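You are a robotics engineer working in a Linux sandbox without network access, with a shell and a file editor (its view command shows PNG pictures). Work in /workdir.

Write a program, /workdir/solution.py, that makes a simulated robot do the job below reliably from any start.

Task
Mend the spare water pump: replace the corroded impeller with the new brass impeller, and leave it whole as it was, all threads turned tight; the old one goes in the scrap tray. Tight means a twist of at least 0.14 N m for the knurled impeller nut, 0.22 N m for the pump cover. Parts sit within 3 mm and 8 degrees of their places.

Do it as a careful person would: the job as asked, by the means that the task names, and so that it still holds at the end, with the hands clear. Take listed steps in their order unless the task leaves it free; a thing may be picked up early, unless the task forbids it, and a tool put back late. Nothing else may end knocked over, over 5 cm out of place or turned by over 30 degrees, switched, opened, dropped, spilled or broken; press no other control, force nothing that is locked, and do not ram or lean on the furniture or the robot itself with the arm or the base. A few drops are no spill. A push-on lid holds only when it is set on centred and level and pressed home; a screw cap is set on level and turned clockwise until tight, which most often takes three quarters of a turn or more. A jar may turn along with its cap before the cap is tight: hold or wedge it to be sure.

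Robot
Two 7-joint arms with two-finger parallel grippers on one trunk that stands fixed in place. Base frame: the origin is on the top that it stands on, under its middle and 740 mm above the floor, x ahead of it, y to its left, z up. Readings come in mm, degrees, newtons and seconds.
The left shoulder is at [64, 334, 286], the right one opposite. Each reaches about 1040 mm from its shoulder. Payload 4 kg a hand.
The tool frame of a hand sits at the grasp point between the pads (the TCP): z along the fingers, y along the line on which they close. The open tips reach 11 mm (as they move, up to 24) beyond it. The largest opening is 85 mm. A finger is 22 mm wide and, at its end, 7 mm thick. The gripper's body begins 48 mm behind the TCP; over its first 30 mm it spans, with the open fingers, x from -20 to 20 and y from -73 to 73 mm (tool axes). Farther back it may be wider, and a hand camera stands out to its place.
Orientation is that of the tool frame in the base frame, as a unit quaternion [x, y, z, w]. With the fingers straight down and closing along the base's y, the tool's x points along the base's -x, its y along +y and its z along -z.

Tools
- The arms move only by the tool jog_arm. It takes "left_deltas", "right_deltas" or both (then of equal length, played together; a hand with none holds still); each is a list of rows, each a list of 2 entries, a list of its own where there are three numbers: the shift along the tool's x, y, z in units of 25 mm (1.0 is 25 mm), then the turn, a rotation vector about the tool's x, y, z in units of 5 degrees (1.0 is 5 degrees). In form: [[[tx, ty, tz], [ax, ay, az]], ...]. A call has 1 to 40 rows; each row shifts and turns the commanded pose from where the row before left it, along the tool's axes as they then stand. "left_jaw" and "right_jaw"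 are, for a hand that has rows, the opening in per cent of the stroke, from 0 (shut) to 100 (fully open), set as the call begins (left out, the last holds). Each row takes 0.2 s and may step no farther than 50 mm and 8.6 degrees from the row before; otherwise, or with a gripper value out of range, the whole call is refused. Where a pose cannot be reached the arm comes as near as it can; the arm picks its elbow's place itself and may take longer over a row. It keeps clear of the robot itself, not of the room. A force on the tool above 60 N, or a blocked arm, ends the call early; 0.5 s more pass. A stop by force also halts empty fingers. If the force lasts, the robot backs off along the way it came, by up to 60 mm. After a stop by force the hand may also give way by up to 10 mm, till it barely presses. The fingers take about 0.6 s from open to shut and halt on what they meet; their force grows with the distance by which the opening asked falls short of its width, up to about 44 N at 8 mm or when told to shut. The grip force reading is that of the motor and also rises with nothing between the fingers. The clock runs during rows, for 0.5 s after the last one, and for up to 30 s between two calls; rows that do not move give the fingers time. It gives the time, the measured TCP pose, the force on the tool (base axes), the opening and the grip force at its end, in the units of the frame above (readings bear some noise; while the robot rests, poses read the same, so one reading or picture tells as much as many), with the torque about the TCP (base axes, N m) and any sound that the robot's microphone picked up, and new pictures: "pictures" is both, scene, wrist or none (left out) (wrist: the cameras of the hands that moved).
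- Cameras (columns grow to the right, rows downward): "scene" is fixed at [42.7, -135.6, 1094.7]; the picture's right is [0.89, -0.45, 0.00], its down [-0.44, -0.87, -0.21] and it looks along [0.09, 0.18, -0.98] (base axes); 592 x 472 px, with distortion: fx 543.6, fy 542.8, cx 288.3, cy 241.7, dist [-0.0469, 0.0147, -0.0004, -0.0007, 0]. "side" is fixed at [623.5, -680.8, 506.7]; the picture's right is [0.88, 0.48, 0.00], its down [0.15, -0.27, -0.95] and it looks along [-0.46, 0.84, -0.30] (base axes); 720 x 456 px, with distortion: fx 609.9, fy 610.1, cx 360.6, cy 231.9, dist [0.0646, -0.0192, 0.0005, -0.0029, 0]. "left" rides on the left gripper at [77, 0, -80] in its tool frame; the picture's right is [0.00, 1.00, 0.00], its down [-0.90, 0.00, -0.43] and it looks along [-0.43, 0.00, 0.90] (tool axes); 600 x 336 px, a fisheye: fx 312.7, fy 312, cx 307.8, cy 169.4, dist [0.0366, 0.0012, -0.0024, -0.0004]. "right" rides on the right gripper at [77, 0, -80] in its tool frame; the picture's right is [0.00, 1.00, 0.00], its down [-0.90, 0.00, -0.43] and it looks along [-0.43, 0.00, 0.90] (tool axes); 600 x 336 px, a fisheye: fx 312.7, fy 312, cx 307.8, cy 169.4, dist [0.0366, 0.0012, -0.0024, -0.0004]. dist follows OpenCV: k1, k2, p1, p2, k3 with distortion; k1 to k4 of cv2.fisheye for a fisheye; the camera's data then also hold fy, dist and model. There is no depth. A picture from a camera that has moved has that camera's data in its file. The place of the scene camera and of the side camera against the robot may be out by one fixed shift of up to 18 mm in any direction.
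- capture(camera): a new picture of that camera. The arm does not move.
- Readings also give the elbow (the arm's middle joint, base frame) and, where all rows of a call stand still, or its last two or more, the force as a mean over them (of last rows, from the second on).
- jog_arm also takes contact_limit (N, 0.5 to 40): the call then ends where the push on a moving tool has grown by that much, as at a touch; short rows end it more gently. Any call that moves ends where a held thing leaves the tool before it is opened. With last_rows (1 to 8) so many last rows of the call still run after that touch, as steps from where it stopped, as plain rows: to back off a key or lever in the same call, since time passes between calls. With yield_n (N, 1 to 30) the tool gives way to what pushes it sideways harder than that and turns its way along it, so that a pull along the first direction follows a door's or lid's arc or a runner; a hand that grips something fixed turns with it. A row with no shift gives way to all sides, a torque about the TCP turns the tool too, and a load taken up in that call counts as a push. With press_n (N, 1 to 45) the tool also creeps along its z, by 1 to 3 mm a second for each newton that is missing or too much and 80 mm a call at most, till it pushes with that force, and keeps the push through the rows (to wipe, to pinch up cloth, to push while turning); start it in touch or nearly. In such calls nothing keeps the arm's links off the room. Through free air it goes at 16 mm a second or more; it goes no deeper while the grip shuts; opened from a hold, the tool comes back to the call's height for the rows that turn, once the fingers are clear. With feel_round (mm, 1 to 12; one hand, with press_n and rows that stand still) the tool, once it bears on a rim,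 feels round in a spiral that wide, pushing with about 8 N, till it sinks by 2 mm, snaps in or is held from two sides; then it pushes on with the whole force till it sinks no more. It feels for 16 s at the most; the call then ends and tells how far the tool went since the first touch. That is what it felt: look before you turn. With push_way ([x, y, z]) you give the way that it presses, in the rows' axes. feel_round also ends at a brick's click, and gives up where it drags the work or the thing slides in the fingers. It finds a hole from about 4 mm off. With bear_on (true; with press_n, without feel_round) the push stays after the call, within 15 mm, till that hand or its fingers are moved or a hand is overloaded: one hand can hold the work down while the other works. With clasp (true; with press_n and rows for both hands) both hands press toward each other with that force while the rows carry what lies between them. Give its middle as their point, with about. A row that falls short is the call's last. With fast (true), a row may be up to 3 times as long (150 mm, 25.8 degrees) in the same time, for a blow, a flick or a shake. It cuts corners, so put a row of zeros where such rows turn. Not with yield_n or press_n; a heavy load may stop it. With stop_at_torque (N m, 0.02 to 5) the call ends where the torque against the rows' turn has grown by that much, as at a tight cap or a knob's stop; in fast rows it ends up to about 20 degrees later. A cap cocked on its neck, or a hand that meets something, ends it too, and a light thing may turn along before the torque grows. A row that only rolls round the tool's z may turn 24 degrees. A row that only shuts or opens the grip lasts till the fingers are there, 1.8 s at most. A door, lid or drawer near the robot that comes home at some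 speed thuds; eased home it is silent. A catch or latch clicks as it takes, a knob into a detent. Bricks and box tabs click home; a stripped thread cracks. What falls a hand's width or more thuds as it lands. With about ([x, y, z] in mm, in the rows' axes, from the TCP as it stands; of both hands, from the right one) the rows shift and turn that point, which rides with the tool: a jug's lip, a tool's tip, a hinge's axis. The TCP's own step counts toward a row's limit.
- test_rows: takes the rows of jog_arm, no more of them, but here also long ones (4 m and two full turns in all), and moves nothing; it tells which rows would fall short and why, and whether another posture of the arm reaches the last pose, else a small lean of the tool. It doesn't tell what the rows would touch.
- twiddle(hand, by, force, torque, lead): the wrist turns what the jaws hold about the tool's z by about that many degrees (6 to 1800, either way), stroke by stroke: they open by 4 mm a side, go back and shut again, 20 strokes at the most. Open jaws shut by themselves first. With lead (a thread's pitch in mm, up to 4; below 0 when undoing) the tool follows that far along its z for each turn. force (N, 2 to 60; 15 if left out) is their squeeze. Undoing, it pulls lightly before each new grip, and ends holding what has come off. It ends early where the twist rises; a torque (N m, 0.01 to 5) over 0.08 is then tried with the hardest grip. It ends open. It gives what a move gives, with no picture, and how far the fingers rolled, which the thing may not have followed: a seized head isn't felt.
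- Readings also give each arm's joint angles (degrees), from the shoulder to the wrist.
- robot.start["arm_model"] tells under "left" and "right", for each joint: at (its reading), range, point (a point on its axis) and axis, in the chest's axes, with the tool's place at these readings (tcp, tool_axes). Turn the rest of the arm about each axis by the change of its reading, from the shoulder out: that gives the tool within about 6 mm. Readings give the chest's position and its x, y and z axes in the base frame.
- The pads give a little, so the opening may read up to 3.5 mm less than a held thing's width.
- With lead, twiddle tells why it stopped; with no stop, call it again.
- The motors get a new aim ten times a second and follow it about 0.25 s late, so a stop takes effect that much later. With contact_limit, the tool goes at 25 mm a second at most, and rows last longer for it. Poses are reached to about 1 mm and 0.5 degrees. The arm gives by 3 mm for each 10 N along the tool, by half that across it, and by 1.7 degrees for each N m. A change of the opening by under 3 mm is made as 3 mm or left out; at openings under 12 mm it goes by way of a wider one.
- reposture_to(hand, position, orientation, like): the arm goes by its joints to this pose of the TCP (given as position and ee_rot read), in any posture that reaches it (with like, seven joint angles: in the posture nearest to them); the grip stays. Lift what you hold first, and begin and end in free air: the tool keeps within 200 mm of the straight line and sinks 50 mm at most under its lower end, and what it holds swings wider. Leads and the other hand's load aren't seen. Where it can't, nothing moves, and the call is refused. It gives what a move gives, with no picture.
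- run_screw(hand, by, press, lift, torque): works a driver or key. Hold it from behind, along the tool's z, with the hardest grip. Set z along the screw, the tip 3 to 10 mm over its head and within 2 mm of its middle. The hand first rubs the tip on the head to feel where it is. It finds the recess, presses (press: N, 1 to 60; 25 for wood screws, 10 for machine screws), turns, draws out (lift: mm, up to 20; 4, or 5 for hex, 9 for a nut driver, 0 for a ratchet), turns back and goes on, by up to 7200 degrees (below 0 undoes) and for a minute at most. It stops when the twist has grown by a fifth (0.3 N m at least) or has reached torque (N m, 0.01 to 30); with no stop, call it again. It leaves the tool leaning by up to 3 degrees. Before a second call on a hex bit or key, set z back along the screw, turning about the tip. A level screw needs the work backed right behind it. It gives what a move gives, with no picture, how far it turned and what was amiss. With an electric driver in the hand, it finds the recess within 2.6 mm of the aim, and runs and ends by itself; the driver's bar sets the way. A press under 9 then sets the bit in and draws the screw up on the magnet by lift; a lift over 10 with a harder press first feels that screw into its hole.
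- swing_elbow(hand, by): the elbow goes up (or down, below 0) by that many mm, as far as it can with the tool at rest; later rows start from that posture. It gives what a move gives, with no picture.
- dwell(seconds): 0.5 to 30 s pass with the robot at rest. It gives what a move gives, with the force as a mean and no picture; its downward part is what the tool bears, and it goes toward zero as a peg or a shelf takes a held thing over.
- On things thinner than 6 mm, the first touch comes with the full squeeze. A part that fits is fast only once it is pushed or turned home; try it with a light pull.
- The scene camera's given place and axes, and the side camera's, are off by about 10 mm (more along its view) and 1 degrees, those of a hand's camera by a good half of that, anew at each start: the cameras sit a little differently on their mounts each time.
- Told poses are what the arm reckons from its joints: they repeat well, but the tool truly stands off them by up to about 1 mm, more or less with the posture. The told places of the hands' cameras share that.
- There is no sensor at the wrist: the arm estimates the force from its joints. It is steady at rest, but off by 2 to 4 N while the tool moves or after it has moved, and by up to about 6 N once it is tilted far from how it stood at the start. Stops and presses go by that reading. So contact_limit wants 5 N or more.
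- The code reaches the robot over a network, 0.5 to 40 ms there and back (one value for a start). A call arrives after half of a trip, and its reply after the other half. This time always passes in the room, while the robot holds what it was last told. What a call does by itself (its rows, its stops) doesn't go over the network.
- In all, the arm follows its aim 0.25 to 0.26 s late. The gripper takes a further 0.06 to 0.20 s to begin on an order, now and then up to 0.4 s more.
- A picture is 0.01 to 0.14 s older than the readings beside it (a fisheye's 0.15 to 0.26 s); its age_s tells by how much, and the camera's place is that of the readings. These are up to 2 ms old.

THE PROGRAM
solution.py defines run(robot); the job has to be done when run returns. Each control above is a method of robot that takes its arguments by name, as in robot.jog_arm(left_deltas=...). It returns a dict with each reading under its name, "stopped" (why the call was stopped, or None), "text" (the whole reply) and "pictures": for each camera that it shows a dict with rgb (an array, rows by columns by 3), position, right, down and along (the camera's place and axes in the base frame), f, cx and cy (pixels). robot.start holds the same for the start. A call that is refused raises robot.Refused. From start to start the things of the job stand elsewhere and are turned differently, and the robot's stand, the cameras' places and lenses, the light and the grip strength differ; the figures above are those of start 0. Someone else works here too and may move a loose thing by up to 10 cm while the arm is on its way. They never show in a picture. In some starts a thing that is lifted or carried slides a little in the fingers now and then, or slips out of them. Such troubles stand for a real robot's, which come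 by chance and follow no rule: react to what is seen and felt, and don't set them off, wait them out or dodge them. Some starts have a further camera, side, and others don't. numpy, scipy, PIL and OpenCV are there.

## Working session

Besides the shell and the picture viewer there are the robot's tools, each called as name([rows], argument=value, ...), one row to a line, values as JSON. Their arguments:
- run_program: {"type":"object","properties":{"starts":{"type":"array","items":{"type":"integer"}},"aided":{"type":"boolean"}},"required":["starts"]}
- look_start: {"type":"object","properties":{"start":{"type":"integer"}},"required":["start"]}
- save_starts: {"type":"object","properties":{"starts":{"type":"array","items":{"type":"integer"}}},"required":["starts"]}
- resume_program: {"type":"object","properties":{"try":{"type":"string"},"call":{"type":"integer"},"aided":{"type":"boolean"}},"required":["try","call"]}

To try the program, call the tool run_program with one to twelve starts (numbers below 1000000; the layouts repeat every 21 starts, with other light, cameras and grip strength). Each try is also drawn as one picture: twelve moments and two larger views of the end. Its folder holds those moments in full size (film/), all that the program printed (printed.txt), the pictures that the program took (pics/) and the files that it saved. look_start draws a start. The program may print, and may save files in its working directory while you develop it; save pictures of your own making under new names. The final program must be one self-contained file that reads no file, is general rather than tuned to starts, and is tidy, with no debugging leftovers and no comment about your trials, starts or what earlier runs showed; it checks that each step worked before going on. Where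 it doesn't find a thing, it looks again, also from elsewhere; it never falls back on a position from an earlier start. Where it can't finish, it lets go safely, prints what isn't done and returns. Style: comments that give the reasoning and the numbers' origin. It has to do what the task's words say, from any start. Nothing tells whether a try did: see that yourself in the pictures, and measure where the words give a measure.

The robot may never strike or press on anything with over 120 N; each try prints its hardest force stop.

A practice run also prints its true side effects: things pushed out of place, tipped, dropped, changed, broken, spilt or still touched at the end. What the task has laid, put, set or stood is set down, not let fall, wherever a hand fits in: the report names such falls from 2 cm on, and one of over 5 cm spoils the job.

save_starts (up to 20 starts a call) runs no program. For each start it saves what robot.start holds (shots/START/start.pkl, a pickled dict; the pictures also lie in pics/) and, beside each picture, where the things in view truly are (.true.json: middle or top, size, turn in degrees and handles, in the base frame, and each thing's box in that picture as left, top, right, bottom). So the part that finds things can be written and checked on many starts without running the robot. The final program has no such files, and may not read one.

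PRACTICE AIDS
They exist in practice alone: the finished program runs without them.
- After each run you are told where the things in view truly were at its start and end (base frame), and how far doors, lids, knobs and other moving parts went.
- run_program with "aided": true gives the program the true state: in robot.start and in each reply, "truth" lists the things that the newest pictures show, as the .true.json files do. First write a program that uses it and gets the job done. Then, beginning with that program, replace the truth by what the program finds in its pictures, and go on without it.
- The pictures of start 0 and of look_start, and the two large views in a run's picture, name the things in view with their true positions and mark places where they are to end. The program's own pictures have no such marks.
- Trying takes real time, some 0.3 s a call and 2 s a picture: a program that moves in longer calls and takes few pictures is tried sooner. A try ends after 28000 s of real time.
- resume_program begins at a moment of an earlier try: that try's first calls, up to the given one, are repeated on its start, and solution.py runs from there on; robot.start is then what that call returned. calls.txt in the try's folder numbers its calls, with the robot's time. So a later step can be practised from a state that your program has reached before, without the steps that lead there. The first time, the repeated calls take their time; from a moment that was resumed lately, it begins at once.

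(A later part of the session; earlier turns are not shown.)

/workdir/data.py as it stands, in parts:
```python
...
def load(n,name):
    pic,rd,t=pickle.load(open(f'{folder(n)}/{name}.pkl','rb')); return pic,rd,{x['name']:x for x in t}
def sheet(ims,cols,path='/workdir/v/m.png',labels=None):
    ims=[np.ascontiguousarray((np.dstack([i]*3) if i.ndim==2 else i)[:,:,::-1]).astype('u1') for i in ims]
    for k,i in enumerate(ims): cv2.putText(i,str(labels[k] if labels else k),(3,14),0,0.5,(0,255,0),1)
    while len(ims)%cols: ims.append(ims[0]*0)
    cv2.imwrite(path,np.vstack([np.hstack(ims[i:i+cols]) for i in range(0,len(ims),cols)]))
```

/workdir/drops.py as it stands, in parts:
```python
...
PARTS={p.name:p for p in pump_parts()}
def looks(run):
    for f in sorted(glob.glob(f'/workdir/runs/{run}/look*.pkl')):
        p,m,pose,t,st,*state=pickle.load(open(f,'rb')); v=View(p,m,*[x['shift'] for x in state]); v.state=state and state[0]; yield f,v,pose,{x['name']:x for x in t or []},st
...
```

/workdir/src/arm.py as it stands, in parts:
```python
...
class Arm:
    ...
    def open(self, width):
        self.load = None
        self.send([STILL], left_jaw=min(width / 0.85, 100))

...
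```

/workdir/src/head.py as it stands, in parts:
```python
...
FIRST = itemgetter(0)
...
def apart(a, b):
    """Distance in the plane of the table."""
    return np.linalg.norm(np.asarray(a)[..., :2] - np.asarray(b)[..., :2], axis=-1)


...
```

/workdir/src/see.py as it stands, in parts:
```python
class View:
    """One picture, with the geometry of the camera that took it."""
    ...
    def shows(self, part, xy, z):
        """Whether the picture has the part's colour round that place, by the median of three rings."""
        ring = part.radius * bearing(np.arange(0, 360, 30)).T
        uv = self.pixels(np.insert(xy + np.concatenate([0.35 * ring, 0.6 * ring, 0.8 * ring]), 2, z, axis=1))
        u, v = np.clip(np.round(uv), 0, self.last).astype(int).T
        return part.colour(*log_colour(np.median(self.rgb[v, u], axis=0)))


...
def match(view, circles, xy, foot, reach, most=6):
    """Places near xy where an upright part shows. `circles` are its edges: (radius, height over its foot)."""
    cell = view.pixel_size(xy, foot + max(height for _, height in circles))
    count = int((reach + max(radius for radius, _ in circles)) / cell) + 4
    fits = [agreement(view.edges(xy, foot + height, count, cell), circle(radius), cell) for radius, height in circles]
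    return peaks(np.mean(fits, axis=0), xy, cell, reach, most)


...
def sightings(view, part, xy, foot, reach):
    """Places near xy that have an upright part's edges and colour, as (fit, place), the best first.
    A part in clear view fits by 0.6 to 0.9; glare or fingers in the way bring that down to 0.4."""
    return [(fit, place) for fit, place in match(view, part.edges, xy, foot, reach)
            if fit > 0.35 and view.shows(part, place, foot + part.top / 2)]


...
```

run_program(starts=[252,253,254,255,256,257,258,259,260,261,262,263], aided=true)

```text
start 252: the program ran to its end; ended at 708 s after 526 calls; force stops 0; side effects: none; picture: runs/044_start252/film.png
truly, at the start (base frame, mm): new brass impeller middle [262.0, -32.0, 12.0], turned 66.0 degrees; pump cover middle [150.0, -130.0, 169.0], turned 90.0 degrees; scrap tray top [130.0, 60.0, 4.0], turned 0.0 degrees
truly, at the end (base frame, mm): new brass impeller middle [150.0, -130.0, 140.0], turned 0.0 degrees; pump cover middle [150.0, -130.0, 169.0], turned 174.0 degrees; corroded impeller middle [138.0, 55.0, 16.0], turned 135.0 degrees; scrap tray top [130.0, 60.0, 4.0], turned 0.0 degrees; scrap tray middle [130.0, 60.0, 11.0], turned 90.0 degrees
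The impeller nut is tight: 0.47 N m.
The pump cover is tight: 0.84 N m.
The pump is mended.
t=708 | {'reach': 96, 'look': 38}

start 253: the program ran to its end; ended at 867 s after 599 calls; force stops 0; side effects: none; picture: runs/044_start253/film.png
truly, at the start (base frame, mm): new brass impeller middle [254.0, -56.0, 12.0], turned 65.0 degrees; pump cover middle [150.0, -130.0, 169.0], turned 90.0 degrees; scrap tray top [130.0, 60.0, 4.0], turned 0.0 degrees
truly, at the end (base frame, mm): new brass impeller middle [150.0, -130.0, 140.0], turned -1.0 degrees; pump cover middle [150.0, -130.0, 169.0], turned 178.0 degrees; corroded impeller middle [151.0, 54.0, 16.0], turned 9.0 degrees; scrap tray top [130.0, 60.0, 4.0], turned 0.0 degrees; scrap tray middle [130.0, 60.0, 11.0], turned 90.0 degrees; leaflet middle [-211.0, -18.0, 133.0], turned 75.0 degrees
Looking again: (dropped corroded impeller).
Looking again: (dropped corroded impeller).
The impeller nut is tight: 0.46 N m.
The pump cover is tight: 1.08 N m.
The pump is mended.
t=867 | {'reach': 108, 'look': 49} | t=345 DROP corroded r0 z222 | t=384 thud | t=384 DROP corroded r141 z221

start 254: the program ran to its end; ended at 955 s after 912 calls; force stops 0; side effects: none; picture: runs/044_start254/film.png
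truly, at the start (base frame, mm): new brass impeller middle [244.0, -289.0, 12.0], turned -33.0 degrees; pump cover middle [20.0, -200.0, 169.0], turned 0.0 degrees; scrap tray top [210.0, -180.0, 4.0], turned -90.0 degrees; leaflet middle [334.0, 123.0, 133.0], turned -18.0 degrees; yoke middle [386.0, -195.0, 19.0], turned 0.0 degrees
truly, at the end (base frame, mm): new brass impeller middle [20.0, -200.0, 140.0], turned 180.0 degrees; pump cover middle [20.0, -200.0, 169.0], turned 58.0 degrees; corroded impeller middle [208.0, -179.0, 16.0], turned 0.0 degrees; scrap tray top [210.0, -180.0, 4.0], turned -90.0 degrees; scrap tray middle [210.0, -180.0, 11.0], turned 0.0 degrees
Looking again: (dropped pump cover).
Looking again: (dropped pump cover).
The impeller nut is tight: 0.40 N m.
The pump cover is tight: 0.91 N m.
The pump is mended.
t=955 | {'reach': 218, 'look': 44} | t=142 thud | t=142 DROP pump cov r142 z235 | t=205 thud | t=205 DROP pump cov r237 z261

start 255: the program ran to its end; ended at 982 s after 836 calls; force stops 0; side effects: none; picture: runs/044_start255/film.png
truly, at the start (base frame, mm): new brass impeller middle [168.0, -278.0, 12.0], turned 5.0 degrees; pump cover middle [20.0, -200.0, 169.0], turned 0.0 degrees; scrap tray top [210.0, -180.0, 4.0], turned -90.0 degrees; leaflet middle [370.0, 91.0, 133.0], turned 9.0 degrees; feed auger middle [465.0, -324.0, 24.0], turned 0.0 degrees
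truly, at the end (base frame, mm): new brass impeller middle [20.0, -200.0, 140.0], turned 1.0 degrees; pump cover middle [20.0, -200.0, 169.0], turned 44.0 degrees; corroded impeller middle [210.0, -179.0, 16.0], turned 2.0 degrees; scrap tray top [210.0, -180.0, 4.0], turned -90.0 degrees; scrap tray middle [210.0, -180.0, 11.0], turned 0.0 degrees
Looking again: (dropped diffuser ring).
Looking again: (dropped impeller nut).
The impeller nut is tight: 0.52 N m.
The pump cover is tight: 0.85 N m.
The pump is mended.
t=982 | {'reach': 134, 'look': 44} | t=181 thud | t=181 DROP diffuser r178 z144 | t=426 thud | t=426 DROP impeller r213 z167 | t=854 feel diffuser z=175.8

start 256: the program ran to its end; ended at 817 s after 760 calls; force stops 0; side effects: wp cover on the floor; picture: runs/044_start256/film.png
truly, at the start (base frame, mm): new brass impeller middle [205.0, -289.0, 12.0], turned -4.0 degrees; pump cover middle [20.0, -200.0, 169.0], turned 0.0 degrees; scrap tray top [210.0, -180.0, 4.0], turned -90.0 degrees; leaflet middle [294.0, 67.0, 133.0], turned 18.0 degrees; yoke middle [386.0, -195.0, 19.0], turned 0.0 degrees; small enamel cup middle [490.0, -230.0, 17.0], turned 0.0 degrees; feed auger middle [465.0, -324.0, 24.0], turned 0.0 degrees
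truly, at the end (base frame, mm): new brass impeller middle [20.0, -200.0, 140.0], turned 0.0 degrees; diffuser ring middle [20.0, -201.0, 155.0], turned 2.0 degrees; knurled impeller nut middle [20.0, -200.0, 159.0], turned 47.0 degrees; pump cover middle [-251.0, 7.0, -707.0], turned 73.0 degrees; corroded impeller middle [209.0, -180.0, 16.0], turned 0.0 degrees; scrap tray top [210.0, -180.0, 4.0], turned -90.0 degrees; scrap tray middle [210.0, -180.0, 11.0], turned 0.0 degrees
Trying another way: the arm did not get where it was sent (out of reach).
Trying another way: the arm did not get where it was sent (stopped in row 23 (left hand): the arm was blocked (upper arm on something outside); the commanded pose is now the measured one).
Trying another way: the arm did not get where it was sent (out of reach).
The impeller nut is tight: 0.46 N m.
Looking again: (dropped pump cover).
Stopped: the pump cover is nowhere to be seen. Not done: screw the cover tight; see that the corroded impeller is still in the tray; lift the hand clear.
t=817 | {'reach': 155, 'look': 40} | t=745 thud, thud | t=745 DROP pump cov r1 z235 | t=746 thud

start 257: the program ran to its end; ended at 779 s after 526 calls; force stops 0; side effects: none; picture: runs/044_start257/film.png
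truly, at the start (base frame, mm): new brass impeller middle [287.0, -67.0, 12.0], turned 85.0 degrees; pump cover middle [150.0, -130.0, 169.0], turned 90.0 degrees; scrap tray top [130.0, 60.0, 4.0], turned 0.0 degrees
truly, at the end (base frame, mm): new brass impeller middle [248.0, -121.0, 16.0], turned -172.0 degrees; diffuser ring middle [270.0, 31.0, 15.0], turned 90.0 degrees; knurled impeller nut middle [300.0, -139.0, 7.0], turned 60.0 degrees; pump cover middle [260.0, -289.0, 29.0], turned 180.0 degrees; corroded impeller middle [134.0, 67.0, 20.0], turned 78.0 degrees; scrap tray top [130.0, 60.0, 4.0], turned 0.0 degrees; scrap tray middle [130.0, 60.0, 11.0], turned 90.0 degrees; leaflet middle [-213.0, -16.0, 133.0], turned 84.0 degrees
Looking again: the corroded impeller slipped from the fingers.
Looking again: the corroded impeller slipped from the fingers.
Looking again: (dropped brass impeller).
Stopped: the hand cannot get at the brass impeller. Not done: fit the brass impeller; screw the nut tight; put the diffuser ring back; screw the cover tight; see that the corroded impeller is still in the tray; lift the hand clear.
t=779 | {'reach': 141, 'look': 62} | t=353 thud | t=660 thud | t=660 DROP brass im r65 z222

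start 258: the program ran to its end; ended at 43 s after 99 calls; force stops 0; side effects: none; picture: runs/044_start258/film.png
truly, at the start (base frame, mm): new brass impeller middle [185.0, -283.0, 12.0], turned -2.0 degrees; pump cover middle [20.0, -200.0, 169.0], turned 0.0 degrees; scrap tray top [210.0, -180.0, 4.0], turned -90.0 degrees; leaflet middle [322.0, 116.0, 133.0], turned -8.0 degrees; yoke middle [386.0, -195.0, 19.0], turned 0.0 degrees; small enamel cup middle [490.0, -230.0, 17.0], turned 0.0 degrees; feed auger middle [465.0, -324.0, 24.0], turned 0.0 degrees; grinding ring middle [608.0, -327.0, 37.0], turned 0.0 degrees; scrap tray middle [210.0, -180.0, 11.0], turned 0.0 degrees
truly, at the end (base frame, mm): new brass impeller middle [185.0, -283.0, 12.0], turned -2.0 degrees; pump cover middle [20.0, -200.0, 169.0], turned 0.0 degrees; scrap tray top [210.0, -180.0, 4.0], turned -90.0 degrees; leaflet middle [322.0, 116.0, 133.0], turned -8.0 degrees; scrap tray middle [210.0, -180.0, 11.0], turned 0.0 degrees; yoke middle [386.0, -195.0, 19.0], turned 0.0 degrees
~~~~~~~~~~^^^^^^^^^^^^^^
    output = tuple(x.copy() for x in output)
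    output = tuple(x.copy() for x in output)
                   ~~~~~~^^
numpy._core._exceptions._ArrayMemoryError: Unable to allocate 79.9 GiB for an array with shape (103573, 103573) and data type float64

t=43 | {'reach': 64, 'look': 10} | t=17 FALSE sight_pump

start 259: the program ran to its end; ended at 829 s after 567 calls; force stops 0; side effects: none; picture: runs/044_start259/film.png
truly, at the start (base frame, mm): new brass impeller middle [238.0, 94.0, 12.0], turned 66.0 degrees; pump cover middle [150.0, -130.0, 169.0], turned 90.0 degrees; scrap tray top [130.0, 60.0, 4.0], turned 0.0 degrees
truly, at the end (base frame, mm): new brass impeller middle [150.0, -130.0, 140.0], turned 0.0 degrees; pump cover middle [150.0, -130.0, 169.0], turned -90.0 degrees; corroded impeller middle [140.0, 53.0, 16.0], turned 135.0 degrees; scrap tray top [130.0, 60.0, 4.0], turned 0.0 degrees; scrap tray middle [130.0, 60.0, 11.0], turned 90.0 degrees; leaflet middle [-177.0, 48.0, 133.0], turned 94.0 degrees
Looking again: (dropped impeller nut).
The impeller nut is tight: 0.34 N m.
The pump cover is tight: 0.74 N m.
The pump is mended.
t=828 | {'reach': 96, 'look': 41} | t=437 feel impeller z=189.8 | t=469 thud | t=469 DROP impeller r116 z213

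start 260: the program ran to its end; ended at 932 s after 623 calls; force stops 0; side effects: none; picture: runs/044_start260/film.png
truly, at the start (base frame, mm): new brass impeller middle [249.0, -111.0, 12.0], turned 66.0 degrees; pump cover middle [150.0, -130.0, 169.0], turned 90.0 degrees; scrap tray top [130.0, 60.0, 4.0], turned 0.0 degrees
truly, at the end (base frame, mm): new brass impeller middle [150.0, -130.0, 140.0], turned 0.0 degrees; pump cover middle [150.0, -130.0, 169.0], turned 180.0 degrees; corroded impeller middle [132.0, 58.0, 16.0], turned 135.0 degrees; scrap tray top [130.0, 60.0, 4.0], turned 0.0 degrees; scrap tray middle [130.0, 60.0, 11.0], turned 90.0 degrees; leaflet middle [-173.0, 37.0, 133.0], turned 86.0 degrees
Looking again: (dropped diffuser ring).
Looking again: (dropped diffuser ring).
Looking again: the fingers missed the diffuser ring.
The impeller nut is tight: 0.41 N m.
The pump cover is tight: 0.97 N m.
The pump is mended.
t=932 | {'reach': 104, 'look': 53} | t=192 thud | t=192 DROP diffuser r171 z203 | t=256 DROP diffuser r168 z125

start 261: the program ran to its end; ended at 1086 s after 960 calls; force stops 0; side effects: none; picture: runs/044_start261/film.png
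truly, at the start (base frame, mm): new brass impeller middle [164.0, -346.0, 12.0], turned 19.0 degrees; pump cover middle [20.0, -200.0, 169.0], turned 0.0 degrees; scrap tray top [210.0, -180.0, 4.0], turned -90.0 degrees; leaflet middle [314.0, 72.0, 133.0], turned -9.0 degrees; yoke middle [386.0, -195.0, 19.0], turned 0.0 degrees; small enamel cup middle [490.0, -230.0, 17.0], turned 0.0 degrees; feed auger middle [465.0, -324.0, 24.0], turned 0.0 degrees
truly, at the end (base frame, mm): new brass impeller middle [20.0, -200.0, 140.0], turned 0.0 degrees; pump cover middle [20.0, -200.0, 169.0], turned -135.0 degrees; corroded impeller middle [208.0, -179.0, 16.0], turned 2.0 degrees; scrap tray top [210.0, -180.0, 4.0], turned -90.0 degrees; scrap tray middle [210.0, -180.0, 11.0], turned 0.0 degrees
Looking again: (dropped impeller nut).
Looking again: (dropped impeller nut).
Looking again: the impeller nut slipped from the fingers.
The impeller nut is tight: 0.44 N m.
The pump cover is tight: 0.84 N m.
The pump is mended.
t=1086 | {'reach': 227, 'look': 52} | t=353 thud | t=353 DROP impeller r213 z103 | t=573 thud | t=573 DROP impeller r213 z191

start 262: the program ran to its end; ended at 2231 s after 1660 calls; force stops 0; side effects: none; picture: runs/044_start262/film.png
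truly, at the start (base frame, mm): new brass impeller middle [238.0, 23.0, 12.0], turned 123.0 degrees; pump cover middle [150.0, -130.0, 169.0], turned 90.0 degrees; scrap tray top [130.0, 60.0, 4.0], turned 0.0 degrees
truly, at the end (base frame, mm): new brass impeller middle [150.0, -130.0, 140.0], turned 91.0 degrees; diffuser ring middle [281.0, -61.0, 15.0], turned -135.0 degrees; knurled impeller nut middle [310.0, -147.0, 10.0], turned 160.0 degrees; pump cover middle [259.0, -281.0, 29.0], turned -90.0 degrees; corroded impeller middle [139.0, 56.0, 16.0], turned 136.0 degrees; scrap tray top [130.0, 60.0, 4.0], turned 0.0 degrees; scrap tray middle [130.0, 60.0, 11.0], turned 90.0 degrees
Looking again: (dropped impeller nut).
Looking again: (dropped impeller nut).
Trying another way: the arm did not get where it was sent (stopped in row 13 (left hand): the force on the tool changed by as much as was asked; the commanded pose now lies on the row's line, as far along as the tool got).
Looking again: the fingers missed the impeller nut.
Looking again: the fingers missed the impeller nut.
Stopped: gym cap. Not done: screw the nut tight; put the diffuser ring back; screw the cover tight; see that the corroded impeller is still in the tray; lift the hand clear.
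t=2231 | {'reach': 901, 'look': 141} | t=431 thud | t=431 DROP impeller r48 z213 | t=593 thud | t=593 DROP impeller r163 z125 | t=669 WRONG find_part:impe | t=679 WRONG spot:impeller  | t=725 feel impeller z=177.9 | t=741 WRONG spot:impeller  | t=752 WRONG spot:impeller  | t=785 WRONG spot:impeller  | t=804 WRONG spot:impeller  | t=814 FALSE spot:impeller nu | t=957 WRONG find_part:impe | t=1098 WRONG find_part:impe

start 263: the program ran to its end; ended at 1136 s after 713 calls; force stops 0; side effects: wp cover on the floor; picture: runs/044_start263/film.png
truly, at the start (base frame, mm): new brass impeller middle [224.0, 84.0, 12.0], turned 94.0 degrees; pump cover middle [150.0, -130.0, 169.0], turned 90.0 degrees; scrap tray top [130.0, 60.0, 4.0], turned 0.0 degrees
truly, at the end (base frame, mm): new brass impeller middle [150.0, -130.0, 140.0], turned 179.0 degrees; diffuser ring middle [151.0, -131.0, 155.0], turned -31.0 degrees; knurled impeller nut middle [150.0, -130.0, 159.0], turned 103.0 degrees; pump cover middle [343.0, -488.0, -707.0], turned 149.0 degrees; corroded impeller middle [132.0, 58.0, 16.0], turned 45.0 degrees; scrap tray top [129.0, 61.0, 4.0], turned 0.0 degrees; scrap tray middle [129.0, 61.0, 11.0], turned 90.0 degrees; leaflet middle [-188.0, -20.0, 133.0], turned 91.0 degrees
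Looking again: (dropped diffuser ring).
The impeller nut is tight: 0.30 N m.
Looking again: (dropped pump cover).
Stopped: the pump cover is nowhere to be seen. Not done: screw the cover tight; see that the corroded impeller is still in the tray; lift the hand clear.
t=1136 | {'reach': 166, 'look': 77} | t=199 thud | t=199 DROP diffuser r171 z125 | t=675 thud, thud | t=675 DROP pump cov r0 z235 | t=785 WRONG find_part:pump | t=895 WRONG find_part:pump | t=909 FALSE spot:pump cover | t=1022 WRONG find_part:pump
```

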